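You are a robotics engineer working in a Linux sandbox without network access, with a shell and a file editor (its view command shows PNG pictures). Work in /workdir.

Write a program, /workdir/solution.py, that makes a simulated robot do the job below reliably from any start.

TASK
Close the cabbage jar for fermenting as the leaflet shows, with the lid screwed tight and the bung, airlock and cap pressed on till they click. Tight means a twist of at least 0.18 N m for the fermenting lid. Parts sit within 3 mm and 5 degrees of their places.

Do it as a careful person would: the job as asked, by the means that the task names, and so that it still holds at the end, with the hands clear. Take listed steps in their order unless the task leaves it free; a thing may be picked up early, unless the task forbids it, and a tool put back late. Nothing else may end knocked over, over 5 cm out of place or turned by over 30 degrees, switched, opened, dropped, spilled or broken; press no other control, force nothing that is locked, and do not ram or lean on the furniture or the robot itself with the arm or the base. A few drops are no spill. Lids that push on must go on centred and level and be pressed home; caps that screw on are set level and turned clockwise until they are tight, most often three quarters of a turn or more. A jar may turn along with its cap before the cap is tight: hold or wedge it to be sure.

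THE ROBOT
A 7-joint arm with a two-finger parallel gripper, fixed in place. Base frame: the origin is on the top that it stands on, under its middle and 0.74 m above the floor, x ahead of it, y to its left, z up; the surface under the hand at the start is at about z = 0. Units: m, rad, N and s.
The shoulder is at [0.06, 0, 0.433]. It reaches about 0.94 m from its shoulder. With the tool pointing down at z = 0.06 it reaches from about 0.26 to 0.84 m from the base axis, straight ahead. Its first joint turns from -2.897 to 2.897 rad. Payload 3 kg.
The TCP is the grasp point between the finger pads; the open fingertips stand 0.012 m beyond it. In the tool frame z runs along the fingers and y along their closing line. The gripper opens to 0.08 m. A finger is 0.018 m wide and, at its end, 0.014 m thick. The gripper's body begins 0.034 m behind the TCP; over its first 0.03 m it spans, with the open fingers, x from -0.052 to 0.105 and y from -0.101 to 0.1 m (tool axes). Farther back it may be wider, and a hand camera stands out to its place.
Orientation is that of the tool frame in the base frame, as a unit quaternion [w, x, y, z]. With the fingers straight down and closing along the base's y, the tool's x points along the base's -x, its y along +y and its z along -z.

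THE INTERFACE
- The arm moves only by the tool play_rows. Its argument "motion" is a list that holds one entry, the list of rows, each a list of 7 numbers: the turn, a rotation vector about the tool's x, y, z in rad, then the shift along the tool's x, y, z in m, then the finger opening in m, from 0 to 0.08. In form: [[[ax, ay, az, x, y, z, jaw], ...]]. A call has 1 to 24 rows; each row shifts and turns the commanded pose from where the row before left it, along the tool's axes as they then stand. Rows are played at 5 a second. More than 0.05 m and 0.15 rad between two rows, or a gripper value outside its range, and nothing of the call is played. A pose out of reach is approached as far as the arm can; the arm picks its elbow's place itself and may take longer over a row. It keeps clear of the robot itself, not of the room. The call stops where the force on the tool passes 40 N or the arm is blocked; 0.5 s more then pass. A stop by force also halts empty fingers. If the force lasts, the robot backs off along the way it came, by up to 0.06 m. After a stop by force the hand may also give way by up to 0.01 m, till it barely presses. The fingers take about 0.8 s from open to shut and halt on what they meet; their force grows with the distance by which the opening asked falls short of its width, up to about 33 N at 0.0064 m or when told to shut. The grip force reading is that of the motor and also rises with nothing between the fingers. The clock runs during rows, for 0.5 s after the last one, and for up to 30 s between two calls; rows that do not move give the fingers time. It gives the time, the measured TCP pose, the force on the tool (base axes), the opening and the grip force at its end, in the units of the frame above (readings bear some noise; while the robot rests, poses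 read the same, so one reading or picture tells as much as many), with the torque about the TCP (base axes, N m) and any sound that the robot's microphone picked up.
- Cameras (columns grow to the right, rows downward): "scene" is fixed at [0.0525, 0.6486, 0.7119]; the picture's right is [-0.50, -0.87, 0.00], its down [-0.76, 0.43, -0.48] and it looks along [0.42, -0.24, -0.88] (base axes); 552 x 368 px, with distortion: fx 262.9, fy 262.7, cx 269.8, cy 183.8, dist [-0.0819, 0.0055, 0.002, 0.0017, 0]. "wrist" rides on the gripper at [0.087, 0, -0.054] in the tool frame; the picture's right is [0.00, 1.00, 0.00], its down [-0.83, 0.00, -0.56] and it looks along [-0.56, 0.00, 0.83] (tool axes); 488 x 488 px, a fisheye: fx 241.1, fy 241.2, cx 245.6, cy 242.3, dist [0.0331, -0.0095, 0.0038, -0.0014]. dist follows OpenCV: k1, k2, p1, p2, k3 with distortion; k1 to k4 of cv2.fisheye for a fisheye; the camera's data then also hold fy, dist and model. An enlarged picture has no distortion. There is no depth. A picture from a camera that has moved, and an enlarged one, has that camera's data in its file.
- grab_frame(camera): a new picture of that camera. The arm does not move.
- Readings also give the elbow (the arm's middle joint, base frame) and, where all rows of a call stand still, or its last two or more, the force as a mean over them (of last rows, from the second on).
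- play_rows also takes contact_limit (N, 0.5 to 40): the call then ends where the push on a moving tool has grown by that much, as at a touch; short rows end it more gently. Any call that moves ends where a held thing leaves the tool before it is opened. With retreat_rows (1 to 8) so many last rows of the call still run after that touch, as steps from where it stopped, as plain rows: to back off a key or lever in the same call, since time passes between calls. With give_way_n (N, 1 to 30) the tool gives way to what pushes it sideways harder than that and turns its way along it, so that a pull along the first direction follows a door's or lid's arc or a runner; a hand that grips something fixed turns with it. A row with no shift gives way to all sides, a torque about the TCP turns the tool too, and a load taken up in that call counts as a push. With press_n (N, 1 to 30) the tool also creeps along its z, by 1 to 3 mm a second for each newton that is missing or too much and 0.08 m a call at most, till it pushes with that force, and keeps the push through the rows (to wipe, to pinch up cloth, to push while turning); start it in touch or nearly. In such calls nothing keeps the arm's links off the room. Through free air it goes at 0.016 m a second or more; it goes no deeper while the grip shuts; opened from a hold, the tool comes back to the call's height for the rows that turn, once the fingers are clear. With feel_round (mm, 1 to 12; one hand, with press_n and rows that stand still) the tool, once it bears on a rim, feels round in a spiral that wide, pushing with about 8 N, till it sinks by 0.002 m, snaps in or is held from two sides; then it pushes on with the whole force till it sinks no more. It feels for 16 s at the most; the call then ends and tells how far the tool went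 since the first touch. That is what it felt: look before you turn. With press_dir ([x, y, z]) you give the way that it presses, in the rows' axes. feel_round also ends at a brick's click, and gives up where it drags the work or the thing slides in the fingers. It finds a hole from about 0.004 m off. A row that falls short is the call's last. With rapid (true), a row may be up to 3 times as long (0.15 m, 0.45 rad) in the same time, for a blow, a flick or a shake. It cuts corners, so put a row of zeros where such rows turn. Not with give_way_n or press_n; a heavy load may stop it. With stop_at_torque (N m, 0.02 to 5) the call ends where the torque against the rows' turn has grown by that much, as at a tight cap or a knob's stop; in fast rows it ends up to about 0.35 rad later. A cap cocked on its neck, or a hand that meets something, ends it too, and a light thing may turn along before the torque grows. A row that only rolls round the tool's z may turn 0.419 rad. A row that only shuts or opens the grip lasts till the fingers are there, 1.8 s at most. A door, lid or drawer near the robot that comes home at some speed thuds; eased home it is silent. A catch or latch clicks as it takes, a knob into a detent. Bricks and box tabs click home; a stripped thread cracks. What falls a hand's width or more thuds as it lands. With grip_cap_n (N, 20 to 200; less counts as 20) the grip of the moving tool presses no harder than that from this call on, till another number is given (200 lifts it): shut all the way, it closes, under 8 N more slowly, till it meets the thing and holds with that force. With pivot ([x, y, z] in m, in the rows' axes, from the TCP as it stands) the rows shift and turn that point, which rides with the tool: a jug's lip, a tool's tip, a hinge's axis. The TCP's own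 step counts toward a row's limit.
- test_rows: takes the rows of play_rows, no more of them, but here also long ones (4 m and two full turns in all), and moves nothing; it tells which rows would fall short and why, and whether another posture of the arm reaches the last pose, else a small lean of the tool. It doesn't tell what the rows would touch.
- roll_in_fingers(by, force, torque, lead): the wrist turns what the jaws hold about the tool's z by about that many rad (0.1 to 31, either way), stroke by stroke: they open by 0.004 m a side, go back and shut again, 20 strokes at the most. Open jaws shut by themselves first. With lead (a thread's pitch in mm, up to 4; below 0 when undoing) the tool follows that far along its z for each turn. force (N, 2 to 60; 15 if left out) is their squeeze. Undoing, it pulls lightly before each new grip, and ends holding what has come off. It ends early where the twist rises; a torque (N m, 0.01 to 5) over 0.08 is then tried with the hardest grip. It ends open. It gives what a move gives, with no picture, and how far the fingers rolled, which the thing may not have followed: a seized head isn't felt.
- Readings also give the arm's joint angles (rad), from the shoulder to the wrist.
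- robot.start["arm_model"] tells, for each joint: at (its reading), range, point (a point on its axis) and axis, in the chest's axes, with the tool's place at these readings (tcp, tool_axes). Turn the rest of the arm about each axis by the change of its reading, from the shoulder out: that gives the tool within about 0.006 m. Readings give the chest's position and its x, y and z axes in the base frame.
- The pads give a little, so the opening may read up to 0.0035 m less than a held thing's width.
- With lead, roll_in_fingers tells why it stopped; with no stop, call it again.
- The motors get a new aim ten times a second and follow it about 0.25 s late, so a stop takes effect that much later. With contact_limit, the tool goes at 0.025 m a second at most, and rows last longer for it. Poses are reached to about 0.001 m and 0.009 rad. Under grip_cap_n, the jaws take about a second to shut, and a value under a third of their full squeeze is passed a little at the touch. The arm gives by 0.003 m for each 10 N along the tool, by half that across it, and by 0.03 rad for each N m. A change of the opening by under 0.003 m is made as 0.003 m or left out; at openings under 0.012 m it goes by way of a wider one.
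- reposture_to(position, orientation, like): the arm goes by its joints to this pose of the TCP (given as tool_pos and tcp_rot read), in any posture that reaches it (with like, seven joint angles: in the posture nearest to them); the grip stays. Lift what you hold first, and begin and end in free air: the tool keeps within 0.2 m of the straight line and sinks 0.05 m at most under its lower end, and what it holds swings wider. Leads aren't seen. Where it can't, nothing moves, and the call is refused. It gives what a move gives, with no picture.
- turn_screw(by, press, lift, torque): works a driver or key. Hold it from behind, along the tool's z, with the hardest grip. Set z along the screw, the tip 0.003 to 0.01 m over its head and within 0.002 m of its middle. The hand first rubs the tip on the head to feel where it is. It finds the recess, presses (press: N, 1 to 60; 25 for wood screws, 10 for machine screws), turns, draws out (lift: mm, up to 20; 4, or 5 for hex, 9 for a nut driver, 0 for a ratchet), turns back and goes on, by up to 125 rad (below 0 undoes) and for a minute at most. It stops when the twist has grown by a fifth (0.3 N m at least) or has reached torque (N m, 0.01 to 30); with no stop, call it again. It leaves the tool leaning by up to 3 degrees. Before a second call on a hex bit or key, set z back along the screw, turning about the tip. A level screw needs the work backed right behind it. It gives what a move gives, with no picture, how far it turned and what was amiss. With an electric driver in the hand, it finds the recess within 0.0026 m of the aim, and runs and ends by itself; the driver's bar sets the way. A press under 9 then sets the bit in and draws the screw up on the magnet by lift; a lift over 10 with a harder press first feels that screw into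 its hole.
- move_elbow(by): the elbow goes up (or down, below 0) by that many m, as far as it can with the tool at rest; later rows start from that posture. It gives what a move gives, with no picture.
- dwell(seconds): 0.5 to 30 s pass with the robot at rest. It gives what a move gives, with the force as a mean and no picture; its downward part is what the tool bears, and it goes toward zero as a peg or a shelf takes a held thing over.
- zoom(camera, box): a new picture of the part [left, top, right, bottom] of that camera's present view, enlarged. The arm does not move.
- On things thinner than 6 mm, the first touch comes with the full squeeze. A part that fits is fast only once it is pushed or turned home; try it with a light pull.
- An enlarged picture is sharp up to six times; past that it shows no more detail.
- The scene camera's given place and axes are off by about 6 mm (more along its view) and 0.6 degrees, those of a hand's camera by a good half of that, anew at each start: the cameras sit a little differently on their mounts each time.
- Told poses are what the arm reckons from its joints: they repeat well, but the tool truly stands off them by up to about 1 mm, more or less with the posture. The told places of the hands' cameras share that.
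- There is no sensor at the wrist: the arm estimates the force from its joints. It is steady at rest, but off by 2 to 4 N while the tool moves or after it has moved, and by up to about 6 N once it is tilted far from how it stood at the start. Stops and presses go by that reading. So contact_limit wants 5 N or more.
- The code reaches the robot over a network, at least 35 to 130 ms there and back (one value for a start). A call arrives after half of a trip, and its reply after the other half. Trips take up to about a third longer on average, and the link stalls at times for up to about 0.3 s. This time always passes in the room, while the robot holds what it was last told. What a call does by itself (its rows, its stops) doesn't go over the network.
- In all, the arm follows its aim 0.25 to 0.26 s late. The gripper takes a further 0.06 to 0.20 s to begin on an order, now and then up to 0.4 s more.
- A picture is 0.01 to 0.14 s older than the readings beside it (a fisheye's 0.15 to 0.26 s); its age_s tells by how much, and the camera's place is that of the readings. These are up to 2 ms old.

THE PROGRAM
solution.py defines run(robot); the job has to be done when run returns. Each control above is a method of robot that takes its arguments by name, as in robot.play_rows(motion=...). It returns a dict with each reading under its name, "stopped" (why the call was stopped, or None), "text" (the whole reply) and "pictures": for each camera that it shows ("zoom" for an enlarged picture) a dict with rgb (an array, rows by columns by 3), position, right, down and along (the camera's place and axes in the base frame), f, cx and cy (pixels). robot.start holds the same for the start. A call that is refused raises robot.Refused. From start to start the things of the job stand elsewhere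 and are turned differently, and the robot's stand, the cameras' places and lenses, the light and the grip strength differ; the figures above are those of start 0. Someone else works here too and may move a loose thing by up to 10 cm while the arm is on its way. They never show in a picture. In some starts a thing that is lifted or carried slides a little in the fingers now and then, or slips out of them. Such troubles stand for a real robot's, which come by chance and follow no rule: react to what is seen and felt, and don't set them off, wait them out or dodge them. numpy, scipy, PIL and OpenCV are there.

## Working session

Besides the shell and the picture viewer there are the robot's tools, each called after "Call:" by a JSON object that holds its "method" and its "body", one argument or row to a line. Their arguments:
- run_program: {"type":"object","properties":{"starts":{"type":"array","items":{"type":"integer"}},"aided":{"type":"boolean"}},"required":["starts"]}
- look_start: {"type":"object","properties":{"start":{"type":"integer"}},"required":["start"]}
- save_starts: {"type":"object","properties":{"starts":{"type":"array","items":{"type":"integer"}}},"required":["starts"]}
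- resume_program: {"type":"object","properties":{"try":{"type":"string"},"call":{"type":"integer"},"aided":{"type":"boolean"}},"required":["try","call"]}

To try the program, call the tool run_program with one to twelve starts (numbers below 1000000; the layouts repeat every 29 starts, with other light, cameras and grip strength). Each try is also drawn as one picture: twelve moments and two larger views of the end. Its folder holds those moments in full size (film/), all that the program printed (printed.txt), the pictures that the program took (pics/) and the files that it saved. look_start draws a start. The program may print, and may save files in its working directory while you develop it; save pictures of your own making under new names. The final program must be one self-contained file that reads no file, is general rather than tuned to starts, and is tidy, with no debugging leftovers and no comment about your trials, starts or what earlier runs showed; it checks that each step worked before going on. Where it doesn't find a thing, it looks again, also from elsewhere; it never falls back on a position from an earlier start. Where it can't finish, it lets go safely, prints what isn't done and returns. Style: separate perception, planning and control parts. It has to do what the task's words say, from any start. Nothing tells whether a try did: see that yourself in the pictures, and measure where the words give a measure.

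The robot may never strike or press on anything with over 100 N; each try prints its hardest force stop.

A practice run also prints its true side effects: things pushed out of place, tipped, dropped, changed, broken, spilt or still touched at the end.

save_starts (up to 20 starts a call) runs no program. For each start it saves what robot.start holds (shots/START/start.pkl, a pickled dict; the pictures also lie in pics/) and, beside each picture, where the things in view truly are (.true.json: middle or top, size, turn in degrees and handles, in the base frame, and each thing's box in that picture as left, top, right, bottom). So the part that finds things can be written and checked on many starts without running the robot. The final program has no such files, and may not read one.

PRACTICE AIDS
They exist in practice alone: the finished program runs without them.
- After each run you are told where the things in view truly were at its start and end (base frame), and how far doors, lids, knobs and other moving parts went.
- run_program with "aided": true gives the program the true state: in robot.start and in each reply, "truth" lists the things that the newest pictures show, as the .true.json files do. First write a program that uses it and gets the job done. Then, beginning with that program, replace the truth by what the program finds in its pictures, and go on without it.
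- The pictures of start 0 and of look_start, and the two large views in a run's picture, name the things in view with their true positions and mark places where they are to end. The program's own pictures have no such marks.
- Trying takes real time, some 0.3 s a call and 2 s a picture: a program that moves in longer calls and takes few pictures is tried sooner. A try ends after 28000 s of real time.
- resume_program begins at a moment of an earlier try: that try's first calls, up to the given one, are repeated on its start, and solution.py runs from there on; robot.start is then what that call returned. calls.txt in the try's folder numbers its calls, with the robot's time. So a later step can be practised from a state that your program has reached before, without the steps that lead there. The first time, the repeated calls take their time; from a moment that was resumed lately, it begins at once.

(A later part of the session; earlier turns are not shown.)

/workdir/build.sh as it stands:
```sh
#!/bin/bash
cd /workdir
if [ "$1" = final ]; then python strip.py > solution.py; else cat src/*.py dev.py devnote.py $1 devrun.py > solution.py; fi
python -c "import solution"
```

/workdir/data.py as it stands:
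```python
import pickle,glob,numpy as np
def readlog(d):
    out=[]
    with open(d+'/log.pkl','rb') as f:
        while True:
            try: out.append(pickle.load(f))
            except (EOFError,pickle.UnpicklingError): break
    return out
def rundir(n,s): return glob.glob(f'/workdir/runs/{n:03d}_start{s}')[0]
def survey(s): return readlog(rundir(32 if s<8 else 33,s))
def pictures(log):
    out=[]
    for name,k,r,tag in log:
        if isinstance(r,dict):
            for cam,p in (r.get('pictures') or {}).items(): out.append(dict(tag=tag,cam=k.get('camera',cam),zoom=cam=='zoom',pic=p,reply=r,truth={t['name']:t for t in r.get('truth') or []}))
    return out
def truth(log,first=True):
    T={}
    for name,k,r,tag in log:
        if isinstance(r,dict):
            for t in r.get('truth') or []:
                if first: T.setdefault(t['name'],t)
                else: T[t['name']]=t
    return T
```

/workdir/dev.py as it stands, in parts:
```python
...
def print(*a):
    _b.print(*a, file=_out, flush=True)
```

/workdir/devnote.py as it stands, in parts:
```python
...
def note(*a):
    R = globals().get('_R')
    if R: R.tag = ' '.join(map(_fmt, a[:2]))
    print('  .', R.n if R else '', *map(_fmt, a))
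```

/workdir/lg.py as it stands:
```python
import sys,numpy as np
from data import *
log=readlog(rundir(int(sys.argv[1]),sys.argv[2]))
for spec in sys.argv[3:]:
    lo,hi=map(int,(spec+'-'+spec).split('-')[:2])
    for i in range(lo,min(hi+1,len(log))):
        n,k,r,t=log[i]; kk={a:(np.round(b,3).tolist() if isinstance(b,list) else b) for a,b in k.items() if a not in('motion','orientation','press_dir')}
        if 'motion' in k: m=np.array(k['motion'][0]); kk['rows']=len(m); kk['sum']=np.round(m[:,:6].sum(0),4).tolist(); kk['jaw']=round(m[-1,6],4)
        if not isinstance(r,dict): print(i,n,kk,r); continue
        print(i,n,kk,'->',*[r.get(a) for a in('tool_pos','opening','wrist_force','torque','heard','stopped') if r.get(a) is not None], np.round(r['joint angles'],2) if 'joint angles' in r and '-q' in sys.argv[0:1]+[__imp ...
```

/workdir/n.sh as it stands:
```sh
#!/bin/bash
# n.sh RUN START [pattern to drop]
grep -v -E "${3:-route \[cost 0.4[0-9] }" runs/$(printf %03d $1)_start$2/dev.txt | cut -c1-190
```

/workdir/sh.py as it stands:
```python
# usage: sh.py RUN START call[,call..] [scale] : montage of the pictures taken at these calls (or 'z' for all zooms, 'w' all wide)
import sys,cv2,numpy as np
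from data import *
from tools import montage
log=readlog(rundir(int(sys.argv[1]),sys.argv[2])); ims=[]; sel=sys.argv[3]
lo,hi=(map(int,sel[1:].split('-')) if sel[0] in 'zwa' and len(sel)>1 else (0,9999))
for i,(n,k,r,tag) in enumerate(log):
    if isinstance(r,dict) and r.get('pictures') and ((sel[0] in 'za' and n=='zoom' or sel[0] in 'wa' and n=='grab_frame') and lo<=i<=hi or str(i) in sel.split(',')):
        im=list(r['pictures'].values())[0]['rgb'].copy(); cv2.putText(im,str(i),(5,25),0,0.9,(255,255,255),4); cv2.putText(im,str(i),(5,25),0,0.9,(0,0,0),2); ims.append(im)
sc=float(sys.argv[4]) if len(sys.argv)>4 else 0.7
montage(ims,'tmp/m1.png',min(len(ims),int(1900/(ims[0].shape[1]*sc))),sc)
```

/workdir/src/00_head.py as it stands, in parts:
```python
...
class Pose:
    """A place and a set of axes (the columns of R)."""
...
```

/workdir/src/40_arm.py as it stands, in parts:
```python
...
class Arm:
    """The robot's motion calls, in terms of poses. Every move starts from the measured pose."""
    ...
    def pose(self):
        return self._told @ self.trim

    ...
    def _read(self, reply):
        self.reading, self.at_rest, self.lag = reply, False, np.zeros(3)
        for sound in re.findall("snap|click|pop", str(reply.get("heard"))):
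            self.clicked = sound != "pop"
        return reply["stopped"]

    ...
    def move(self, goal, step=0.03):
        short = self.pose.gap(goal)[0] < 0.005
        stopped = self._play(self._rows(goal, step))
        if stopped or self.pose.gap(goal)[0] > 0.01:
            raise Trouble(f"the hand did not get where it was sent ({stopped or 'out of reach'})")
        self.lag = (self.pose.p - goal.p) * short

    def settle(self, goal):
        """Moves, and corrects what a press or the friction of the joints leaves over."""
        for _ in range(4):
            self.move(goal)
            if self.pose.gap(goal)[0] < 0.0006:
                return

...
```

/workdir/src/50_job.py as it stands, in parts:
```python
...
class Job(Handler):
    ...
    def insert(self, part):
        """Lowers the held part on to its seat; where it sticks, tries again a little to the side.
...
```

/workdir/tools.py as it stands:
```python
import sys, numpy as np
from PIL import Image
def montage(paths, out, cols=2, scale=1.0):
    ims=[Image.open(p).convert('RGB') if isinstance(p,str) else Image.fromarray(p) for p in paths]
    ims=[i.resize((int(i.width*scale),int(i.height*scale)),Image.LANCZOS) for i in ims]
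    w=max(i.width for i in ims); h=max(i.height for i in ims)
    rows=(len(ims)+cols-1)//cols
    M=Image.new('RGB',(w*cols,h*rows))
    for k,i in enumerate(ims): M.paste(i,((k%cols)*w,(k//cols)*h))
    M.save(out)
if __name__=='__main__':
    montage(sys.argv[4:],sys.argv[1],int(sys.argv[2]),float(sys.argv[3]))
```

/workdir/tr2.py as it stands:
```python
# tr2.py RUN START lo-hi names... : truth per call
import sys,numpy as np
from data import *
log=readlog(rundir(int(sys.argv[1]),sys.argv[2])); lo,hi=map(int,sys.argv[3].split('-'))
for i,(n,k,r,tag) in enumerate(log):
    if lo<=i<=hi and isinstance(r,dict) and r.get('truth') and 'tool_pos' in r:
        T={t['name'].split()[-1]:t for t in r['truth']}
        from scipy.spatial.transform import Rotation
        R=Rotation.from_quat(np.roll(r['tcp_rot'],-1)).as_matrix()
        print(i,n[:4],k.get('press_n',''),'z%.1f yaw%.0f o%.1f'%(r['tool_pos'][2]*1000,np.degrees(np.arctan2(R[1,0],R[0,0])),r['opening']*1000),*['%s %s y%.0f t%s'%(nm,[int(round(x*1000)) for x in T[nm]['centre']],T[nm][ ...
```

```bash
cd /workdir; python lg.py 46 4 149-186 | cut -c1-260; python tr2.py 46 4 148-185 lid jar seal | cut -c1-200
```

```text
149 zoom {'camera': 'wrist', 'box': [137, 204, 352, 419]} ->  
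150 play_rows {'rows': 1, 'sum': [-0.0026, -0.002, 0.0061, 0.0015, 0.0001, 0.0053], 'jaw': np.float64(0.0)} -> [0.2567, 0.2615, 0.2019] 0.0439 [-0.3, 0.2, -1.6] [0.08, 0.01, 0.07]  
151 play_rows {'rows': 1, 'sum': [0.0, 0.0, -0.0, -0.0008, 0.0001, 0.0026], 'jaw': np.float64(0.0)} -> [0.2565, 0.2603, 0.1992] 0.0439 [0.3, 0.4, -1.7] [-0.02, 0.16, 0.12]  
152 play_rows {'rows': 1, 'sum': [0.0017, 0.001, -0.0017, 0.0002, -0.0002, 0.0029], 'jaw': np.float64(0.0)} -> [0.2557, 0.2608, 0.1963] 0.0439 [1.0, 0.4, -2.4] [0.11, 0.32, 0.18]  
153 play_rows {'rows': 1, 'sum': [0.0007, 0.0027, -0.0017, 0.0001, 0.0003, 0.0025], 'jaw': np.float64(0.0)} -> [0.2563, 0.2602, 0.1941] 0.0439 [1.8, 1.0, -1.7] [0.06, 0.3, 0.2]  
154 play_rows {'contact_limit': 6, 'rows': 3, 'sum': [0.0017, 0.001, -0.0017, 0.0003, -0.0002, 0.0236], 'jaw': np.float64(0.0)} -> [0.2561, 0.2588, 0.1774] 0.0445 [6.0, -5.5, 0.4] [-0.35, 0.15, 0.01] stopped in row 3: the force on the tool changed by as much a
155 play_rows {'stop_at_torque': 0.4, 'press_n': 6, 'rows': 24, 'sum': [0.0061, 0.0058, 2.3972, 0.0023, 0.0018, -0.0], 'jaw': np.float64(0.0)} -> [0.2596, 0.2602, 0.1779] 0.0431 [-3.8, -2.3, 3.1] [0.09, -0.44, -0.15] stopped in row 3: the torque grew by the am
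156 play_rows {'rows': 1, 'sum': [0.0, 0.0, 0.0, 0.0, 0.0, 0.0], 'jaw': np.float64(0.06)} -> [0.2598, 0.2603, 0.1766] 0.0602 [-1.8, 0.0, -1.1] [0.01, -0.28, 0.27]  
157 play_rows {'rows': 2, 'sum': [-0.0002, -0.0099, -0.2186, -0.0019, -0.003, -0.0053], 'jaw': np.float64(0.06)} -> [0.256, 0.2612, 0.1819] 0.0602 [-0.6, -1.3, -0.3] [0.25, -0.07, 0.16]  
158 play_rows {'rows': 1, 'sum': [-0.005, -0.0057, 0.0078, -0.0002, 0.0006, 0.004], 'jaw': np.float64(0.06)} -> [0.2565, 0.2602, 0.1782] 0.0602 [-0.6, 0.1, -0.7] [0.12, -0.12, 0.08]  
159 play_rows {'rows': 1, 'sum': [0.0074, -0.0032, -0.0028, 0.0002, -0.0002, 0.0001], 'jaw': np.float64(0.06)} -> [0.2566, 0.2603, 0.1781] 0.0602 [0.0, 0.6, -1.0] [0.1, -0.04, 0.09]  
160 play_rows {'rows': 1, 'sum': [0.0, 0.0, 0.0, 0.0, 0.0, 0.0], 'jaw': np.float64(0.0)} -> [0.2579, 0.2588, 0.1785] 0.0445 [6.7, -7.6, -0.1] [0.26, 0.28, 0.17]  
161 play_rows {'stop_at_torque': 0.5, 'press_n': 6, 'rows': 24, 'sum': [-0.0046, 0.001, 0.9441, 0.0011, -0.0013, 0.0], 'jaw': np.float64(0.0)} -> [0.263, 0.2622, 0.1788] 0.0431 [2.7, -1.4, -0.9] [0.3, 0.24, 0.09] stopped in row 10: the torque grew by the amoun
162 play_rows {'rows': 1, 'sum': [0.0, 0.0, 0.0, 0.0, 0.0, 0.0], 'jaw': np.float64(0.056)} -> [0.2631, 0.2622, 0.1788] 0.0562 [0.0, 0.4, -0.7] [0.01, -0.03, 0.13]  
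163 play_rows {'rows': 2, 'sum': [0.0, 0.0, 0.0, 0.0001, 0.0002, -0.0285], 'jaw': np.float64(0.056)} -> [0.2623, 0.2624, 0.2077] 0.0562 [-0.8, -1.7, 0.4] [0.35, 0.02, 0.16]  
164 play_rows {'rows': 6, 'sum': [0.0, 0.0, 0.0, 0.0139, -0.0055, -0.1626], 'jaw': np.float64(0.056)} -> [0.268, 0.2761, 0.37] 0.0562 [1.1, -0.3, 0.3] [0.02, 0.12, 0.12]  
165 reposture_to {'position': [0.256, 0.261, 0.343], 'like': [0.926, -0.579, 0.0, 2.875, 0.0, 0.845, -1.427]} -> [0.2563, 0.2609, 0.343] 0.0562 [1.5, -0.9, 0.9] [0.22, 0.02, 0.01]  
166 dwell {'seconds': 0.5} -> [0.2562, 0.2609, 0.3431] 0.0562 [1.4, -0.8, 0.8] [0.21, 0.0, 0.01]  
167 zoom {'camera': 'wrist', 'box': [190, 127, 304, 240]} ->  
168 reposture_to {'position': [0.256, 0.261, 0.343], 'like': [0.927, -0.579, 0.0, 2.875, 0.0, 0.845, 1.715]} -> [0.2562, 0.2608, 0.3425] 0.0562 [1.3, 0.5, 0.6] [0.02, 0.18, 0.22]  
169 dwell {'seconds': 0.5} -> [0.2563, 0.2608, 0.3425] 0.0562 [1.3, 0.5, 0.5] [0.02, 0.18, 0.23]  
170 zoom {'camera': 'wrist', 'box': [188, 126, 302, 240]} ->  
171 play_rows {'rows': 1, 'sum': [0.0, 0.0, 0.0, 0.0, 0.0, 0.0], 'jaw': np.float64(0.056)} -> [0.2563, 0.2608, 0.3425] 0.0562 [1.2, 0.5, 0.4] [0.02, 0.16, 0.22]  
172 reposture_to {'position': [0.27, 0.275, 0.342], 'like': [0.935, -0.504, -0.014, 2.823, -0.018, 0.816, -3.516]} -> [0.2698, 0.2754, 0.3425] 0.0562 [3.3, 1.6, 1.3] [-0.18, 0.31, 0.14]  
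173 test_rows {'rows': 13, 'sum': [-0.0068, -0.0219, 2.5003, -0.0239, -0.0105, 0.162], 'jaw': np.float64(0.056)} ->  every row is in reach
174 play_rows {'rows': 4, 'sum': [0.0022, -0.0009, 0.0004, -0.0203, -0.0087, 0.0994], 'jaw': np.float64(0.056)} -> [0.257, 0.2587, 0.2432] 0.0562 [2.3, 0.9, 1.3] [-0.05, 0.12, 0.23]  
175 play_rows {'rows': 1, 'sum': [0.0022, -0.0009, 0.0004, -0.004, -0.0013, 0.0178], 'jaw': np.float64(0.056)} -> [0.2542, 0.2545, 0.2256] 0.0562 [1.0, 1.2, -0.6] [-0.11, 0.1, 0.09]  
176 play_rows {'rows': 1, 'sum': [-0.0042, 0.0042, 0.0004, 0.0009, 0.0005, 0.0182], 'jaw': np.float64(0.056)} -> [0.2555, 0.2553, 0.2067] 0.0562 [0.7, 0.3, -0.1] [-0.04, -0.03, 0.12]  
177 play_rows {'contact_limit': 9, 'rows': 2, 'sum': [0.0007, -0.0021, 0.0004, -0.0003, -0.0007, 0.0196], 'jaw': np.float64(0.056)} -> [0.255, 0.2558, 0.1881] 0.0562 [0.9, -1.1, 0.0] [0.08, 0.03, 0.02]  
178 play_rows {'contact_limit': 9, 'rows': 1, 'sum': [0.0019, -0.0037, 0.0004, -0.0006, 0.0, 0.0077], 'jaw': np.float64(0.056)} -> [0.2545, 0.2546, 0.1802] 0.0562 [0.9, -1.2, 0.4] [0.17, 0.09, 0.16]  
179 play_rows {'rows': 1, 'sum': [0.0, 0.0, 0.0, 0.0, 0.0, 0.0], 'jaw': np.float64(0.0)} -> [0.2551, 0.2536, 0.1802] 0.0431 [4.1, -7.3, 1.1] [0.38, 0.56, 0.24]  
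180 play_rows {'rows': 4, 'sum': [0.0, 0.0, 0.0, -0.0002, 0.0002, -0.0452], 'jaw': np.float64(0.0)} -> [0.255, 0.2527, 0.1892] 0.0428 [2.2, -2.5, 1.0] [0.22, 0.52, 0.27] stopped in row 4: the force on the tool passed its limit at 58 N (the readings are from af
181 play_rows {'rows': 3, 'sum': [0.0, 0.0, 0.0, -0.0003, 0.0, -0.0362], 'jaw': np.float64(0.0)} -> [0.2541, 0.252, 0.225] 0.0167 [0.2, -0.1, 0.4] [-0.04, 0.02, 0.09] stopped in row 3: the held thing left the tool; the commanded pose is now the measured one  
182 play_rows {'rows': 5, 'sum': [0.0, 0.0, 0.0, 0.0253, 0.0104, -0.1177], 'jaw': np.float64(0.0)} -> [0.2695, 0.2742, 0.3424] 0.0 [1.2, 0.5, 1.2] [0.03, 0.15, 0.02]  
183 reposture_to {'position': [0.27, 0.275, 0.342], 'like': [0.935, -0.504, -0.014, 2.823, -0.018, 0.816, -3.516]} -> [0.2697, 0.2756, 0.3426] 0.0 [-0.2, 0.1, 2.6] [0.02, -0.02, 0.07]  
184 test_rows {'rows': 13, 'sum': [-0.0064, -0.0191, 2.5003, -0.024, -0.0104, 0.1621], 'jaw': np.float64(0.0)} ->  every row is in reach
185 play_rows {'rows': 4, 'sum': [0.0026, 0.0019, 0.0004, -0.0203, -0.0086, 0.0995], 'jaw': np.float64(0.0)} -> [0.2573, 0.2582, 0.2427] 0.0 [0.5, 0.8, 1.1] [-0.09, 0.02, 0.27]  
186 play_rows {'rows': 1, 'sum': [-0.0013, -0.0062, 0.0004, -0.0036, -0.0016, 0.0173], 'jaw': np.float64(0.0)} -> [0.2543, 0.2555, 0.2255] 0.0 [0.1, -0.1, -0.8] [-0.09, 0.02, 0.2]  
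148 dwel  z207.6 yaw60 o43.9 lid [255, 259, 188] y-81 t0 jar [255, 260, 79] y-90 t0 seal [256, 260, 146] y-67 t0 
150 play  z201.9 yaw60 o43.9 lid [256, 261, 183] y-81 t1 jar [255, 260, 79] y-90 t0 seal [256, 260, 146] y-67 t0 
151 play  z199.2 yaw60 o43.9 lid [256, 260, 180] y-81 t0 jar [255, 260, 79] y-90 t0 seal [256, 260, 146] y-67 t0 
152 play  z196.3 yaw60 o43.9 lid [255, 260, 177] y-81 t1 jar [255, 260, 79] y-90 t0 seal [256, 260, 146] y-67 t0 
153 play  z194.1 yaw60 o43.9 lid [256, 260, 175] y-81 t0 jar [255, 260, 79] y-90 t0 seal [256, 260, 146] y-67 t0 
154 play  z177.4 yaw60 o44.5 lid [255, 258, 159] y-86 t0 jar [255, 260, 80] y-96 t0 seal [256, 257, 144] y-73 t0 
155 play 6 z177.9 yaw47 o43.1 lid [256, 256, 160] y-88 t1 jar [255, 260, 79] y-96 t0 seal [255, 255, 145] y-73 t0 
156 play  z176.6 yaw48 o60.2 lid [256, 256, 160] y-88 t1 jar [255, 260, 79] y-96 t0 seal [255, 255, 146] y-73 t0 
157 play  z181.9 yaw61 o60.2 lid [256, 256, 160] y-88 t1 jar [255, 260, 79] y-96 t0 seal [255, 255, 146] y-73 t0 
158 play  z178.2 yaw60 o60.2 lid [256, 256, 160] y-88 t1 jar [255, 260, 79] y-96 t0 seal [255, 255, 146] y-73 t0 
159 play  z178.1 yaw60 o60.2 lid [256, 256, 160] y-88 t1 jar [255, 260, 79] y-96 t0 seal [255, 255, 146] y-73 t0 
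160 play  z178.5 yaw60 o44.5 lid [256, 255, 161] y-88 t1 jar [255, 260, 79] y-96 t0 seal [256, 254, 146] y-72 t0 
161 play 6 z178.8 yaw41 o43.1 lid [255, 255, 161] y-89 t0 jar [255, 260, 79] y-95 t0 seal [255, 254, 146] y-72 t1 
162 play  z178.8 yaw41 o56.2 lid [255, 256, 161] y-89 t0 jar [255, 260, 79] y-95 t0 seal [255, 254, 146] y-72 t1 
163 play  z207.7 yaw41 o56.2 lid [255, 256, 161] y-89 t0 jar [255, 260, 79] y-95 t0 seal [255, 254, 146] y-72 t1 
164 play  z370.0 yaw41 o56.2 lid [255, 256, 161] y-89 t0 jar [255, 260, 79] y-95 t0 seal [255, 254, 146] y-72 t1 
165 repo  z343.0 yaw-45 o56.2 lid [255, 256, 161] y-89 t0 jar [255, 260, 79] y-95 t0 seal [255, 254, 146] y-72 t1 
166 dwel  z343.1 yaw-45 o56.2 lid [255, 256, 161] y-89 t0 jar [255, 260, 79] y-95 t0 seal [255, 254, 146] y-72 t1 
168 repo  z342.5 yaw135 o56.2 lid [255, 256, 161] y-89 t0 jar [255, 260, 79] y-95 t0 seal [255, 254, 146] y-72 t1 
169 dwel  z342.5 yaw135 o56.2 lid [255, 256, 161] y-89 t0 jar [255, 260, 79] y-95 t0 seal [255, 254, 146] y-72 t1 
171 play  z342.5 yaw135 o56.2 lid [255, 256, 161] y-89 t0 jar [255, 260, 79] y-95 t0 seal [255, 254, 146] y-72 t1 
172 repo  z342.5 yaw75 o56.2 lid [255, 256, 161] y-89 t0 jar [255, 260, 79] y-95 t0 seal [255, 254, 146] y-72 t1 
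174 play  z243.2 yaw75 o56.2 lid [255, 256, 161] y-89 t0 jar [255, 260, 79] y-95 t0 seal [255, 254, 146] y-72 t1 
175 play  z225.6 yaw75 o56.2 lid [255, 256, 161] y-89 t0 jar [255, 260, 79] y-95 t0 seal [255, 254, 146] y-72 t1 
176 play  z206.7 yaw75 o56.2 lid [255, 256, 161] y-89 t0 jar [255, 260, 79] y-95 t0 seal [255, 254, 146] y-72 t1 
177 play  z188.1 yaw75 o56.2 lid [255, 256, 161] y-89 t0 jar [255, 260, 79] y-95 t0 seal [255, 254, 146] y-72 t1 
178 play  z180.2 yaw75 o56.2 lid [255, 256, 161] y-89 t0 jar [255, 260, 79] y-95 t0 seal [255, 254, 146] y-72 t1 
179 play  z180.2 yaw75 o43.1 lid [255, 255, 161] y-89 t0 jar [255, 260, 79] y-95 t0 seal [255, 253, 146] y-72 t1 
180 play  z189.2 yaw75 o42.8 lid [255, 254, 162] y-89 t0 jar [255, 260, 79] y-95 t0 seal [255, 253, 146] y-72 t1 
181 play  z225.0 yaw76 o16.7 lid [254, 255, 162] y-90 t1 jar [254, 260, 80] y-95 t1 seal [254, 253, 146] y-72 t1 
182 play  z342.4 yaw75 o0.0 lid [254, 255, 162] y-90 t1 jar [254, 260, 80] y-95 t1 seal [254, 253, 146] y-72 t1 
183 repo  z342.6 yaw75 o0.0 lid [254, 255, 162] y-90 t1 jar [254, 260, 80] y-95 t1 seal [254, 253, 146] y-72 t1 
185 play  z242.7 yaw75 o0.0 lid [254, 255, 162] y-90 t1 jar [254, 260, 80] y-95 t1 seal [254, 253, 146] y-72 t1 
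```

```bash
cd /workdir; for s in 0 1 2 3 5; do ./n.sh 46 $s "route|correction|test_rows" | sed -n '/===== lid/,/===== bung/p' | grep -E "lowered|twist|mouth|on jar|in hand" | cut -c1-140; echo; done; cat res.py x6.py devrun.py devnote.py; cat dev.py | head -80
```

```text
  . 171 in hand lid <e0.84 c0.62 s0.90> shift [-0.05 0.44 0.34] turn [-0.28 0.32 0]
  . 175 at mouth [0.18 -0.22 23.69] 0.00509
  . 176 lowered [-0.32 -0.22 7.69] [0.0, -1.1, 2.2] False
  . 178 twist 2.502 False [0.26 0.46 0.18] [-0.13, -0.05, 0.36]
  . 186 twist 2.504 False [0.25 0.46 0.17] [0.02, 0.12, 0.14]
  . 194 twist 2.506 False [0.25 0.46 0.17] [-0.02, 0.04, 0.1]
  . 199 twist 2.065 True [0.26 0.46 0.17] [0.01, 0.16, 0.16]
  . 206 twist 0.06654 True [0.26 0.46 0.17] [-0.52, 0.34, 0.0]
  . 215 on jar lid <e0.92 c0.81 s1.00> (0.0 -0.0 -0.5 | -0.1 0.1 57.3)

  . 150 in hand lid <e0.76 c0.62 s0.90> shift [-0.08 0.49 -0.61] turn [-0.41 -0.01 0]
  . 154 at mouth [0.45 -0.39 23.88] 0.007062
  . 155 lowered [-0.35 0.41 8.38] [-0.1, 0.3, 0.5] False
  . 157 twist 2.492 False [0.44 0.22 0.18] [-0.11, 0.23, 0.35]
  . 166 twist 2.507 False [0.44 0.22 0.17] [-0.03, 0.1, 0.04]
  . 174 twist 2.509 False [0.44 0.22 0.17] [-0.27, 0.07, 0.08]
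  . 181 twist 2.2 True [0.43 0.22 0.17] [0.5, 0.41, 0.05]
  . 186 twist 0.1166 True [0.44 0.22 0.17] [-0.14, 0.3, -0.11]
  . 195 on jar lid <e0.76 c0.82 s1.00> (0.2 0.0 -0.4 | -0.1 0.1 57.3)

  . 158 in hand lid <e0.95 c0.53 s0.91> shift [0.11 0.48 -1.11] turn [-0.46 0.21 0]
  . 162 at mouth [-0.25 -0.28 23.68] 0.006753
  . 163 lowered [-0.15 0.32 7.28] [-1.0, 1.6, 1.3] False
  . 165 twist 2.486 False [0.36 0 0.17] [-0.13, -0.1, 0.04]
  . 173 twist 2.507 False [0.36 0 0.17] [-0.11, -0.23, 0.01]
  . 182 twist 2.496 False [0.36 0 0.17] [-0.23, 0.22, 0.03]
  . 189 twist 0.5773 True [0.36 0 0.17] [0.2, 0.01, -0.19]
  . 195 twist 1.821 True [0.36 0 0.17] [-0.25, -0.44, -0.2]
  . 200 twist 0.2497 True [0.36 0 0.17] [0.13, -0.13, 0.34]
  . 209 on jar lid <e0.85 c0.81 s1.00> (0.3 0.2 -0.9 | -0.2 0.0 57.3)

  . 183 in hand lid <e0.88 c0.66 s0.89> shift [0.02 0.08 0.05] turn [0.21 0.27 -0]
  . 187 at mouth [-0.06 0.16 23.17] 0.005909
  . 188 lowered [0.24 -0.24 7.47] [-2.3, -0.5, 0.5] False
  . 190 twist 2.498 False [0.51 0.15 0.18] [0.04, 0.11, 0.01]
  . 198 twist 2.506 False [0.51 0.15 0.17] [-0.1, -0.1, -0.02]
  . 207 twist 2.492 False [0.51 0.15 0.17] [-0.39, -0.36, -0.01]
  . 215 twist 2.106 True [0.51 0.14 0.17] [-0.12, -0.13, -0.18]
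  . 220 twist 0.01799 True [0.51 0.14 0.17] [-0.17, 0.02, -0.22]
  . 229 on jar lid <e0.96 c0.84 s1.00> (-0.2 0.1 -0.3 | 0.1 0.0 57.3)

  . 185 in hand lid <e0.80 c0.65 s0.90> shift [0.48 0.3 -0.18] turn [-0.19 0.02 -0.02]
  . 189 at mouth [-0.14 0.16 23.42] 0.002456
  . 190 lowered [0.56 0.26 7.72] [1.8, 3.5, 0.3] False
  . 192 twist 2.492 False [0.11 -0.4 0.18] [-0.2, -0.07, 0.08]
  . 199 twist 2.49 False [0.11 -0.4 0.17] [0.09, 0.05, 0.02]
  . 206 twist 2.497 False [0.11 -0.4 0.17] [-0.27, 0.05, -0.02]
  . 213 twist 2.133 True [0.11 -0.4 0.17] [-0.28, -0.05, -0.04]
  . 220 twist 0.3692 True [0.11 -0.4 0.17] [-0.14, 0.37, -0.11]
  . 225 twist 0.0783 True [0.11 -0.4 0.17] [-0.1, 0.47, -0.18]
  . 234 on jar lid <e0.83 c0.81 s1.00> (-0.3 -0.1 -0.0 | 0.0 0.1 57.3)


def _resume(robot):
    import glob
    t, p = robot.start['time'], robot.start['tool_pos']
    best_ = None
    for path in sorted(glob.glob('/workdir/runs/*/ckpt_*.pkl'), reverse=True):
        try: meta = _pickle.load(open(path + '.meta', 'rb'))
        except Exception: continue
        d = abs(meta[0] - t) / 1000 + norm(np.array(meta[1]) - p) + 0.01 * norm(np.array(meta[2]) - robot.start['joint angles'])
        if best_ is None or d < best_[0]: best_ = d, path
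    note('resume from', best_, t)
    job = _load(best_[1], robot)
    job.arm.reading = robot.start
    name = best_[1].split('ckpt_')[1][:-4]
    return job, [part for part in PARTS[[p.name.split()[-1] for p in PARTS].index(name):]]

def run(robot):
    job, todo = _resume(robot)
    job.planner.hold_costs = {}
    try:
        while todo:
            note("=====", todo[0].name)
            job.complete(todo[0])
            todo.pop(0)
        print("The jar is closed.")
    except Trouble as trouble:
        print(f"Stopped: {trouble}. Not done: {', '.join(part.name for part in todo)}.")

import io as _io
_KEEP = {k: v for k, v in list(globals().items()) if isinstance(v, (Part, Shape))}
_KEEP.update({'STAND%d' % i: s for i, s in enumerate(STAND)})
def _dump(job, path):
    ids = {id(v): k for k, v in _KEEP.items()}; ids[id(job.arm.robot)] = 'robot'
    class P(_pickle.Pickler):
        def persistent_id(s, o):
            if isinstance(o, type) and o.__module__ == __name__: return 'class:' + o.__name__
            return ids.get(id(o))
    for v in job.eyes.first.values(): v.cache = {}
    with open(path, 'wb') as f: P(f).dump(job)
    r = job.arm.reading; _pickle.dump((r['time'], r['tool_pos'], r['joint angles']), open(path + '.meta', 'wb'))
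def _load(path, robot):
    class U(_pickle.Unpickler):
        def persistent_load(s, k): return robot if k == 'robot' else globals()[k[6:]] if k.startswith('class:') else _KEEP[k]
    job = U(open(path, 'rb')).load(); job.arm.at_rest = False
    return job
if 'Job' in globals():
    _complete = Job.complete
    def _c(job, part):
        _dump(job, 'ckpt_%s.pkl' % part.name.split()[-1]); return _complete(job, part)
    Job.complete = _c
_run = run
def run(robot):
    import traceback, time
    robot = Logged(robot)
    globals()['_R'] = robot
    t0 = time.process_time()
    try: _run(robot)
    except Exception:
        print(traceback.format_exc()); _b.print('CRASH', traceback.format_exc()[-600:])
    note('cpu', time.process_time() - t0)
    _b.print(*[l.strip()[:110] for l in open('dev.txt') if not l.startswith('  .')][-6:], sep='\n')


def _fmt(x):
    if isinstance(x, Fit): return '<e%.2f c%.2f s%.2f>' % (x.edges, x.colour, x.share)
    if isinstance(x, Pose): return '(%s | %s)' % (' '.join('%.1f' % v for v in x.p * 1000), ' '.join('%.1f' % v for v in np.degrees(x.axis)))
    if isinstance(x, Route): return '[cost %.2f goal %s yaw %.0f tilt %.0f tw %.1f %s q %s]' % (x.cost, np.round(x.goal.p * 1000), np.degrees(bearing(x.goal.R[:, 0])), np.degrees(slant_of(x.goal)), x.twist, 'direct' if x.direct else 'REGRIP', np.round(x.posture, 1))
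    if isinstance(x, (float, np.floating)): return '%.4g' % x
    if isinstance(x, np.ndarray): return '[%s]' % ' '.join('%g' % v for v in np.round(x.ravel(), 4 if abs(x).max() < 0.05 else 2))
    return str(x)
def note(*a):
    R = globals().get('_R')
    if R: R.tag = ' '.join(map(_fmt, a[:2]))
    print('  .', R.n if R else '', *map(_fmt, a))


# ---- development logging (not part of the final program)
import pickle as _pickle, time as _time
class Logged:
    def __init__(s, robot):
        s._r = robot; s.start = robot.start; s.Refused = robot.Refused; s.log = [('start', {}, robot.start, '')]; s.T = {}; s.tag = ''; s.n = 0
        s._upd(robot.start); s._f = open('log.pkl', 'wb'); _pickle.dump(s.log[0], s._f)
    def _upd(s, r):
        for t in r.get('truth') or []: s.T[t['name']] = t
    def __getattr__(s, name):
        fn = getattr(s._r, name)
        def call(**k):
            s.n += 1
            try: r = fn(**k)
            except s.Refused as e:
                _pickle.dump((name, k, 'REFUSED ' + str(e), s.tag), s._f); s._f.flush(); raise
            s._upd(r); _pickle.dump((name, k, r, s.tag), s._f); s._f.flush()
            return r
        return call
_out = open('dev.txt', 'w')
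import builtins as _b
def print(*a):
    _b.print(*a, file=_out, flush=True)
```

```bash
cd /workdir; python sh.py 46 4 z120-171 0.6; cat tr2.py
```

```text
# tr2.py RUN START lo-hi names... : truth per call
import sys,numpy as np
from data import *
log=readlog(rundir(int(sys.argv[1]),sys.argv[2])); lo,hi=map(int,sys.argv[3].split('-'))
for i,(n,k,r,tag) in enumerate(log):
    if lo<=i<=hi and isinstance(r,dict) and r.get('truth') and 'tool_pos' in r:
        T={t['name'].split()[-1]:t for t in r['truth']}
        from scipy.spatial.transform import Rotation
        R=Rotation.from_quat(np.roll(r['tcp_rot'],-1)).as_matrix()
        print(i,n[:4],k.get('press_n',''),'z%.1f yaw%.0f o%.1f'%(r['tool_pos'][2]*1000,np.degrees(np.arctan2(R[1,0],R[0,0])),r['opening']*1000),*['%s %s y%.0f t%s'%(nm,[int(round(x*1000)) for x in T[nm]['centre']],T[nm]['yaw'],T[nm]['tilt']) for nm in sys.argv[4:] if nm in T],r.get('heard') or '')
```

View /workdir/tmp/m1.png

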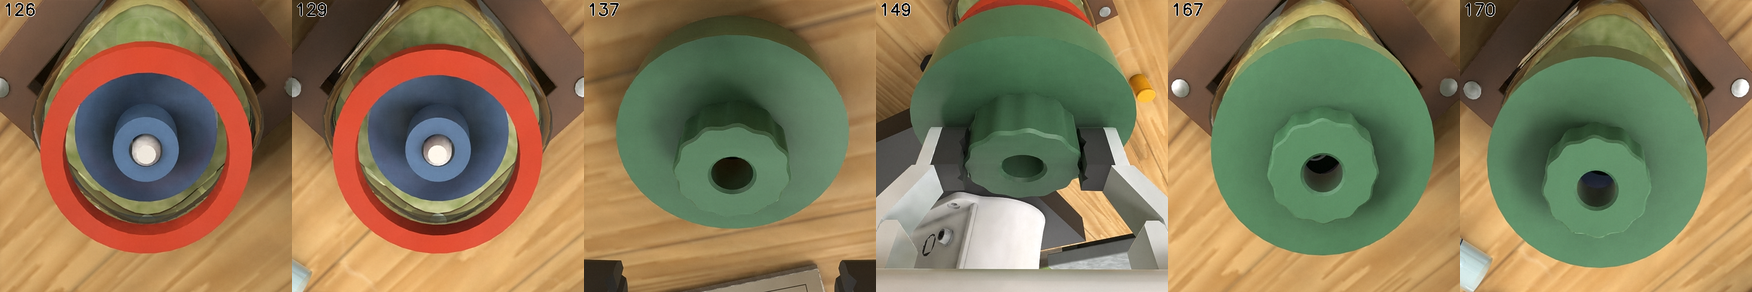

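```bash
cd /workdir; cat > x7.py <<'EOF'

def run(robot):
    arm = Arm(robot); arm.jaw = 0.0
    p0 = arm.pose
    def show(tag):
        T = robot.T
        note(tag, (arm.pose.p - p0.p) * 1000, arm.reading['wrist_force'], *['%s %s y%.0f t%s' % (k.split()[-1], [round(x * 1000, 1) for x in T[k]['centre']], T[k]['yaw'], T[k]['tilt']) for k in T if k.split()[-1] in ('lid', 'seal', 'jar')], arm.reading.get('heard'))
    goal = Pose(p0.p + np.array([0.00006, 0.00055, 0]), p0.R)
    for k in range(1, 22):
        arm.move(goal + -Z * 0.001 * k); show(k)
        if abs(arm.reading['wrist_force'][2]) > 12: break
EOF
./build.sh "x7.py"
```

```text
(no output)
```

Call:
{"method": "resume_program", "body": {
  "try": "046_start4",
  "call": 153,
  "aided": true
}}

```text
start 4: the program ran to its end; ended at 240 s after 18 calls; force stops 0; side effects: kr lid is still touched; picture: runs/047_start4/film.png
truly, at the start (base frame, m): follower disc middle [0.312, 0.397, 0.025], turned -127.0 degrees; stoneware weight middle [0.206, 0.416, 0.02], turned -167.0 degrees; rim seal middle [0.292, 0.666, 0.006], turned 39.0 degrees; airlock bell middle [0.32, 0.06, 0.016], turned 1.0 degrees; fermenting lid middle [0.33, 0.526, 0.021], turned 24.0 degrees; rubber bung middle [0.103, 0.226, 0.011], turned -61.0 degrees; airlock middle [0.248, 0.08, 0.017], turned -173.0 degrees; airlock cap middle [0.404, -0.149, 0.008], turned -80.0 degrees; cabbage jar middle [0.255, 0.26, 0.079], turned -90.0 degrees
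truly, at the end (base frame, m): follower disc middle [0.255, 0.26, 0.119], turned -95.0 degrees; stoneware weight middle [0.255, 0.26, 0.119], turned -168.0 degrees; airlock bell middle [0.32, 0.06, 0.016], turned 1.0 degrees; fermenting lid middle [0.255, 0.26, 0.158], turned -80.0 degrees; rubber bung middle [0.103, 0.226, 0.011], turned -61.0 degrees; airlock cap middle [0.404, -0.149, 0.008], turned -80.0 degrees; cabbage jar middle [0.255, 0.26, 0.079], turned -90.0 degrees; leaflet middle [0.552, 0.347, 0.133], turned -86.0 degrees; drying block middle [0.24, -0.07, 0.011], turned -90.0 degrees
```

```bash
cd /workdir; cat runs/047_start4/dev.txt | cut -c1-220
```

```text
  . 1 1 [0 1.3 -1.3] [0.9, 2.0, -1.4] seal [256.0, 260.0, 146.0] y-67 t0 lid [256.0, 261.0, 173.0] y-81 t1 jar [255.0, 260.0, 79.0] y-90 t0 None
  . 2 2 [0.9 0.4 -1.6] [1.4, 2.6, -1.6] seal [256.0, 260.0, 146.0] y-67 t0 lid [256.0, 260.0, 173.0] y-81 t0 jar [255.0, 260.0, 79.0] y-90 t0 None
  . 3 3 [0 0.6 -3.6] [0.8, 2.0, 0.2] seal [256.0, 260.0, 146.0] y-67 t0 lid [256.0, 260.0, 171.0] y-81 t1 jar [255.0, 260.0, 79.0] y-90 t0 None
  . 4 4 [0.1 0.7 -3.7] [0.9, 1.9, -0.1] seal [256.0, 260.0, 146.0] y-67 t0 lid [256.0, 260.0, 171.0] y-81 t1 jar [255.0, 260.0, 79.0] y-90 t0 None
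  . 5 5 [-0.1 0.6 -4.9] [-0.2, 0.9, -1.6] seal [256.0, 260.0, 146.0] y-67 t0 lid [256.0, 260.0, 170.0] y-81 t1 jar [255.0, 260.0, 79.0] y-90 t0 None
  . 6 6 [0 0.6 -6] [-0.2, 2.0, -1.1] seal [256.0, 260.0, 146.0] y-67 t0 lid [256.0, 260.0, 169.0] y-81 t0 jar [255.0, 260.0, 79.0] y-90 t0 None
  . 7 7 [0 0.5 -7.2] [-0.7, 1.7, -0.6] seal [256.0, 260.0, 146.0] y-67 t0 lid [256.0, 260.0, 167.0] y-81 t1 jar [255.0, 260.0, 79.0] y-90 t0 None
  . 8 8 [0.1 0.5 -8.3] [-0.2, 0.3, -0.1] seal [256.0, 260.0, 146.0] y-67 t0 lid [256.0, 260.0, 166.0] y-81 t0 jar [255.0, 260.0, 79.0] y-90 t0 None
  . 9 9 [0 0.4 -8.3] [-0.5, 0.2, 0.0] seal [256.0, 260.0, 146.0] y-67 t0 lid [256.0, 260.0, 166.0] y-81 t1 jar [255.0, 260.0, 79.0] y-90 t0 None
  . 10 10 [0 0.5 -10.1] [0.9, -0.2, -0.8] seal [256.0, 260.0, 146.0] y-67 t0 lid [255.0, 260.0, 164.0] y-81 t1 jar [255.0, 260.0, 79.0] y-90 t0 None
  . 11 11 [-0.1 0.3 -11.3] [0.7, 0.7, -0.7] seal [256.0, 260.0, 146.0] y-67 t0 lid [255.0, 260.0, 163.0] y-81 t1 jar [255.0, 260.0, 79.0] y-90 t0 None
  . 12 12 [-0.1 0.4 -11.2] [0.8, 0.6, -0.7] seal [256.0, 260.0, 146.0] y-67 t0 lid [255.0, 260.0, 163.0] y-81 t1 jar [255.0, 260.0, 79.0] y-90 t0 None
  . 13 13 [-0.1 0.4 -13.5] [-0.3, 0.2, 1.6] seal [256.0, 260.0, 146.0] y-67 t0 lid [256.0, 260.0, 161.0] y-81 t1 jar [255.0, 260.0, 79.0] y-90 t0 None
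  . 14 14 [-0.2 0.5 -13.4] [-0.4, 0.3, 1.7] seal [256.0, 260.0, 146.0] y-67 t0 lid [255.0, 260.0, 161.0] y-81 t1 jar [255.0, 260.0, 79.0] y-90 t0 None
  . 15 15 [0.6 0.9 -14.9] [-1.0, 1.2, 1.2] seal [256.0, 260.0, 146.0] y-67 t0 lid [256.0, 261.0, 160.0] y-80 t2 jar [255.0, 260.0, 79.0] y-90 t0 None
  . 16 16 [0.3 0.9 -15.1] [-0.7, 0.8, 4.2] seal [256.0, 260.0, 146.0] y-67 t0 lid [256.0, 261.0, 159.0] y-80 t2 jar [255.0, 260.0, 79.0] y-90 t0 None
  . 17 17 [-0.8 -0.1 -16.1] [-3.8, -3.7, 8.5] seal [256.0, 260.0, 146.0] y-67 t0 lid [255.0, 260.0, 158.0] y-80 t0 jar [255.0, 260.0, 79.0] y-90 t0 None
  . 18 18 [-0.7 0 -16.1] [-3.7, -6.4, 13.6] seal [256.0, 260.0, 146.0] y-67 t0 lid [255.0, 260.0, 158.0] y-80 t0 jar [255.0, 260.0, 79.0] y-90 t0 None
  . 18 cpu 0.04875
```

```bash
cd /workdir; cat > x7.py <<'EOF'

def run(robot):
    arm = Arm(robot); arm.jaw = 0.0
    p0 = arm.pose
    def show(tag):
        T = robot.T
        note(tag, (arm.pose.p - p0.p) * 1000, arm.reading['wrist_force'], *['%s %s y%.0f t%s' % (k.split()[-1], [round(x * 1000) for x in T[k]['centre']], T[k]['yaw'], T[k]['tilt']) for k in T if k.split()[-1] in ('lid', 'seal', 'jar')], arm.reading.get('heard'))
    for dy in (-0.5, -1.0, -1.5, -2.0, 1.5, 2.0, 2.5):
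        goal = Pose(p0.p + np.array([0.00006, 0.00055 + dy / 1000, 0]), p0.R)
        arm.move(goal + Z * 0.004); arm.settle(goal + Z * 0.0); show(('dy', dy))
        for k in (3, 5, 7, 10):
            arm.move(goal + -Z * 0.001 * k); show(k)
            if abs(arm.reading['wrist_force'][2]) > 7: break
EOF
./build.sh "x7.py"
```

```text
(no output)
```

Call:
{"method": "resume_program", "body": {
  "try": "046_start4",
  "call": 153,
  "aided": true
}}

```text
start 4: the program ran to its end; ended at 261 s after 46 calls; force stops 0; side effects: kr lid is still touched; picture: runs/048_start4/film.png
truly, at the start (base frame, m): follower disc middle [0.312, 0.397, 0.025], turned -127.0 degrees; stoneware weight middle [0.206, 0.416, 0.02], turned -167.0 degrees; rim seal middle [0.292, 0.666, 0.006], turned 39.0 degrees; airlock bell middle [0.32, 0.06, 0.016], turned 1.0 degrees; fermenting lid middle [0.33, 0.526, 0.021], turned 24.0 degrees; rubber bung middle [0.103, 0.226, 0.011], turned -61.0 degrees; airlock middle [0.248, 0.08, 0.017], turned -173.0 degrees; airlock cap middle [0.404, -0.149, 0.008], turned -80.0 degrees; cabbage jar middle [0.255, 0.26, 0.079], turned -90.0 degrees
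truly, at the end (base frame, m): follower disc middle [0.255, 0.26, 0.119], turned -95.0 degrees; stoneware weight middle [0.256, 0.26, 0.119], turned -168.0 degrees; airlock bell middle [0.32, 0.06, 0.016], turned 1.0 degrees; fermenting lid middle [0.255, 0.262, 0.164], turned -80.0 degrees; rubber bung middle [0.103, 0.226, 0.011], turned -61.0 degrees; airlock cap middle [0.404, -0.149, 0.008], turned -80.0 degrees; cabbage jar middle [0.255, 0.26, 0.079], turned -90.0 degrees; leaflet middle [0.552, 0.347, 0.133], turned -86.0 degrees; drying block middle [0.24, -0.07, 0.011], turned -90.0 degrees
```

```bash
cd /workdir; cat runs/048_start4/dev.txt | cut -c1-220
```

```text
  . 2 ('dy', -0.5) [0.5 0.1 -0.3] [1.4, 1.9, -0.3] seal [256, 260, 146] y-67 t0 lid [256, 260, 174] y-81 t1 jar [255, 260, 79] y-90 t0 None
  . 3 3 [0.5 0.2 -2.9] [0.6, 1.8, 0.8] seal [256, 260, 146] y-67 t0 lid [256, 260, 172] y-81 t1 jar [255, 260, 79] y-90 t0 None
  . 4 5 [-0.6 1 -5.3] [-1.0, 0.8, 0.5] seal [256, 260, 146] y-67 t0 lid [255, 261, 169] y-81 t0 jar [255, 260, 79] y-90 t0 None
  . 5 7 [0.2 -0.1 -6.7] [-1.5, 0.5, -1.6] seal [256, 260, 146] y-67 t0 lid [256, 260, 168] y-81 t1 jar [255, 260, 79] y-90 t0 None
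  . 6 10 [0.3 0 -9.7] [-1.1, 1.1, -1.9] seal [256, 260, 146] y-67 t0 lid [256, 260, 165] y-81 t0 jar [255, 260, 79] y-90 t0 None
  . 8 ('dy', -1.0) [0.2 -0.1 -0.2] [0.3, -1.0, -0.5] seal [255, 260, 146] y-67 t0 lid [256, 260, 175] y-81 t0 jar [255, 260, 79] y-90 t0 None
  . 9 3 [0.2 0 -2.9] [1.4, -0.9, 0.3] seal [255, 260, 146] y-67 t0 lid [256, 260, 172] y-81 t1 jar [255, 260, 79] y-90 t0 None
  . 10 5 [-0.4 -0.8 -5] [2.2, -1.6, 0.4] seal [255, 259, 146] y-67 t0 lid [255, 259, 170] y-81 t1 jar [255, 260, 79] y-90 t0 None
  . 11 7 [0 -0.3 -6.9] [1.6, 0.6, -0.3] seal [255, 259, 146] y-67 t0 lid [256, 260, 168] y-81 t0 jar [255, 260, 79] y-90 t0 None
  . 12 10 [0.2 -0.2 -9.8] [1.5, -0.3, -0.5] seal [255, 259, 146] y-67 t0 lid [255, 260, 165] y-81 t0 jar [255, 260, 79] y-90 t0 None
  . 14 ('dy', -1.5) [0.3 -1 0.3] [-0.2, 0.0, 0.5] seal [255, 259, 146] y-67 t0 lid [256, 259, 175] y-81 t0 jar [255, 260, 79] y-90 t0 None
  . 15 3 [0.2 -1 -2.9] [-0.9, 0.7, -1.6] seal [255, 259, 146] y-67 t0 lid [256, 259, 172] y-81 t1 jar [255, 260, 79] y-90 t0 None
  . 16 5 [0.3 -1.1 -5.2] [0.4, 1.7, -1.9] seal [255, 259, 146] y-67 t0 lid [256, 259, 169] y-81 t1 jar [255, 260, 79] y-90 t0 None
  . 17 7 [0.1 -0.9 -6.8] [0.3, -0.5, -2.0] seal [255, 259, 146] y-67 t0 lid [256, 259, 168] y-81 t0 jar [255, 260, 79] y-90 t0 None
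  . 18 10 [0.1 -1.1 -9.6] [0.8, -0.2, -1.8] seal [255, 259, 146] y-67 t0 lid [256, 259, 165] y-80 t1 jar [255, 260, 79] y-90 t0 None
  . 20 ('dy', -2.0) [0.3 -1.2 -0.1] [3.5, 0.0, 0.4] seal [255, 259, 146] y-67 t0 lid [256, 258, 175] y-81 t0 jar [255, 260, 79] y-90 t0 None
  . 21 3 [0 -1.2 -3.3] [2.3, -1.2, -0.8] seal [255, 259, 146] y-67 t0 lid [256, 258, 171] y-81 t1 jar [255, 260, 79] y-90 t0 None
  . 22 5 [0 -1.4 -4.7] [1.3, 0.4, -1.8] seal [255, 259, 146] y-67 t0 lid [255, 258, 170] y-81 t0 jar [255, 260, 79] y-90 t0 None
  . 23 7 [-0.1 -1.5 -7.2] [1.7, -0.8, -1.1] seal [255, 259, 146] y-67 t0 lid [255, 258, 167] y-81 t1 jar [255, 260, 79] y-90 t0 None
  . 24 10 [-0.1 -1.6 -9.5] [0.8, -0.6, 0.6] seal [255, 259, 146] y-67 t0 lid [255, 258, 165] y-81 t0 jar [255, 260, 79] y-90 t0 None
  . 26 ('dy', 1.5) [0.2 1.9 0.1] [0.0, 1.6, -0.4] seal [255, 259, 146] y-67 t0 lid [256, 262, 175] y-81 t0 jar [255, 260, 79] y-90 t0 None
  . 27 3 [0.4 1.8 -3] [0.3, 0.5, -0.6] seal [255, 259, 146] y-67 t0 lid [256, 261, 172] y-81 t0 jar [255, 260, 79] y-90 t0 None
  . 28 5 [-0.4 2.1 -4.9] [0.9, 0.6, -0.9] seal [255, 259, 146] y-67 t0 lid [255, 261, 170] y-81 t2 jar [255, 260, 79] y-90 t0 None
  . 29 7 [-0.2 1.8 -7.2] [0.8, 1.3, 0.1] seal [255, 259, 146] y-67 t0 lid [255, 261, 167] y-80 t3 jar [255, 260, 79] y-90 t0 None
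  . 30 10 [-0.1 2.1 -10.1] [0.1, 2.0, -0.4] seal [255, 259, 146] y-67 t0 lid [255, 261, 164] y-80 t3 jar [255, 260, 79] y-90 t0 None
  . 33 ('dy', 2.0) [0.4 2.3 0.1] [2.0, -0.1, 1.0] seal [255, 259, 146] y-67 t0 lid [256, 261, 175] y-81 t3 jar [255, 260, 79] y-90 t0 None
  . 34 3 [0.3 2.5 -3] [1.5, 0.6, 1.4] seal [255, 259, 146] y-67 t0 lid [255, 262, 172] y-80 t3 jar [255, 260, 79] y-90 t0 None
  . 35 5 [0.2 2.6 -5.2] [-0.8, -0.7, 1.1] seal [255, 259, 146] y-67 t0 lid [255, 262, 169] y-80 t3 jar [255, 260, 79] y-90 t0 None
  . 36 7 [0.1 2.3 -6.6] [-0.2, 0.0, 1.0] seal [255, 260, 147] y-67 t2 lid [255, 262, 168] y-80 t3 jar [255, 260, 79] y-90 t0 None
  . 37 10 [0.2 2.5 -10.3] [3.3, -0.4, -0.4] seal [255, 260, 146] y-67 t0 lid [255, 262, 164] y-80 t3 jar [255, 260, 79] y-90 t0 None
  . 42 ('dy', 2.5) [0.6 2.9 0.6] [-0.7, 0.4, -1.2] seal [255, 260, 146] y-67 t0 lid [256, 262, 175] y-80 t3 jar [255, 260, 79] y-90 t0 None
  . 43 3 [-0.3 2.9 -3.1] [1.2, 1.1, 0.3] seal [255, 260, 146] y-67 t0 lid [255, 262, 172] y-80 t3 jar [255, 260, 79] y-90 t0 None
  . 44 5 [0.2 3.4 -4.8] [1.9, 1.7, -0.4] seal [255, 260, 146] y-67 t0 lid [255, 262, 170] y-80 t3 jar [255, 260, 79] y-90 t0 None
  . 45 7 [-0.1 3.3 -7.1] [1.3, 2.7, 0.1] seal [255, 261, 146] y-67 t0 lid [255, 262, 167] y-80 t3 jar [255, 260, 79] y-90 t0 None
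  . 46 10 [0.1 3.2 -10.2] [3.9, 1.6, 0.1] seal [255, 261, 146] y-67 t0 lid [255, 262, 164] y-80 t3 jar [255, 260, 79] y-90 t0 None
  . 46 cpu 0.1051
```

```bash
cd /workdir; python - <<'EOF'
from data import *
log=readlog(rundir(46,'4'))
print(log[154][1]); print(log[154][2]['text'][:900])
EOF
cat > x7.py <<'EOF'

def run(robot):
    arm = Arm(robot); arm.jaw = 0.0
    p0 = arm.pose
    def show(tag):
        T = robot.T
        note(tag, (arm.pose.p - p0.p) * 1000, arm.reading['wrist_force'], *['%s %s y%.0f t%s' % (k.split()[-1], [round(x * 1000) for x in T[k]['centre']], T[k]['yaw'], T[k]['tilt']) for k in T if k.split()[-1] in ('lid', 'seal', 'jar')], arm.reading.get('heard'))
    import sys; sys.path.insert(0, '/workdir')
    from data import readlog, rundir
    k = readlog('/workdir/runs/046_start4')[154][1]
    arm._read(robot.play_rows(**k)); show('same')
    for i in range(3):
        arm._read(robot.dwell(seconds=0.5)); show('dwell')
    for i in range(8):
        arm.move(arm.pose + Z * 0.002); show('up')
        if arm.reading['wrist_force'][2] < -15: break
EOF
./build.sh "x7.py"
```

```text
{'motion': [[[0.0005780388945165402, 0.0003337101778386784, -0.0005765624376015114, 9.162636383444922e-05, -6.26622341703453e-05, 0.007880018322364457, 0.0], [0.0005780388945165404, 0.0003337101778386783, -0.0005765624376014977, 8.903151106203684e-05, -5.8055177723615405e-05, 0.00788008335573414, 0.0], [0.0005780388945165407, 0.0003337101778386784, -0.0005765624376014413, 8.643398134117137e-05, -5.344958157141395e-05, 0.007880144860092336, 0.0]]], 'contact_limit': 6}
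time: 227.6
tool_pos: [0.2561, 0.2588, 0.1774]
tcp_rot: [0.005, 0.866, 0.499, -0.002]
wrist_force: [6.0, -5.5, 0.4]
torque: [-0.35, 0.15, 0.01]
opening: 0.0445
grasp_force: 28.2
joint angles: [0.7, 0.016, 0.211, 2.944, -0.063, 0.19, -3.215]
elbow: [0.1139, 0.068, 0.7479]
joints allow a turn about the tool's z of: [5.236, -0.349]
chest position: [0.0, -0.0001, 0.433]
chest axes: [[1.0, 0.0, 0.0], [0.0, 1.0, 0.0], [0.0, 0.0, 1.0]]
stopped in row 3: the force on the tool changed by as much as was asked; the commanded pose now lies on the row's line, as far along as the tool got
```

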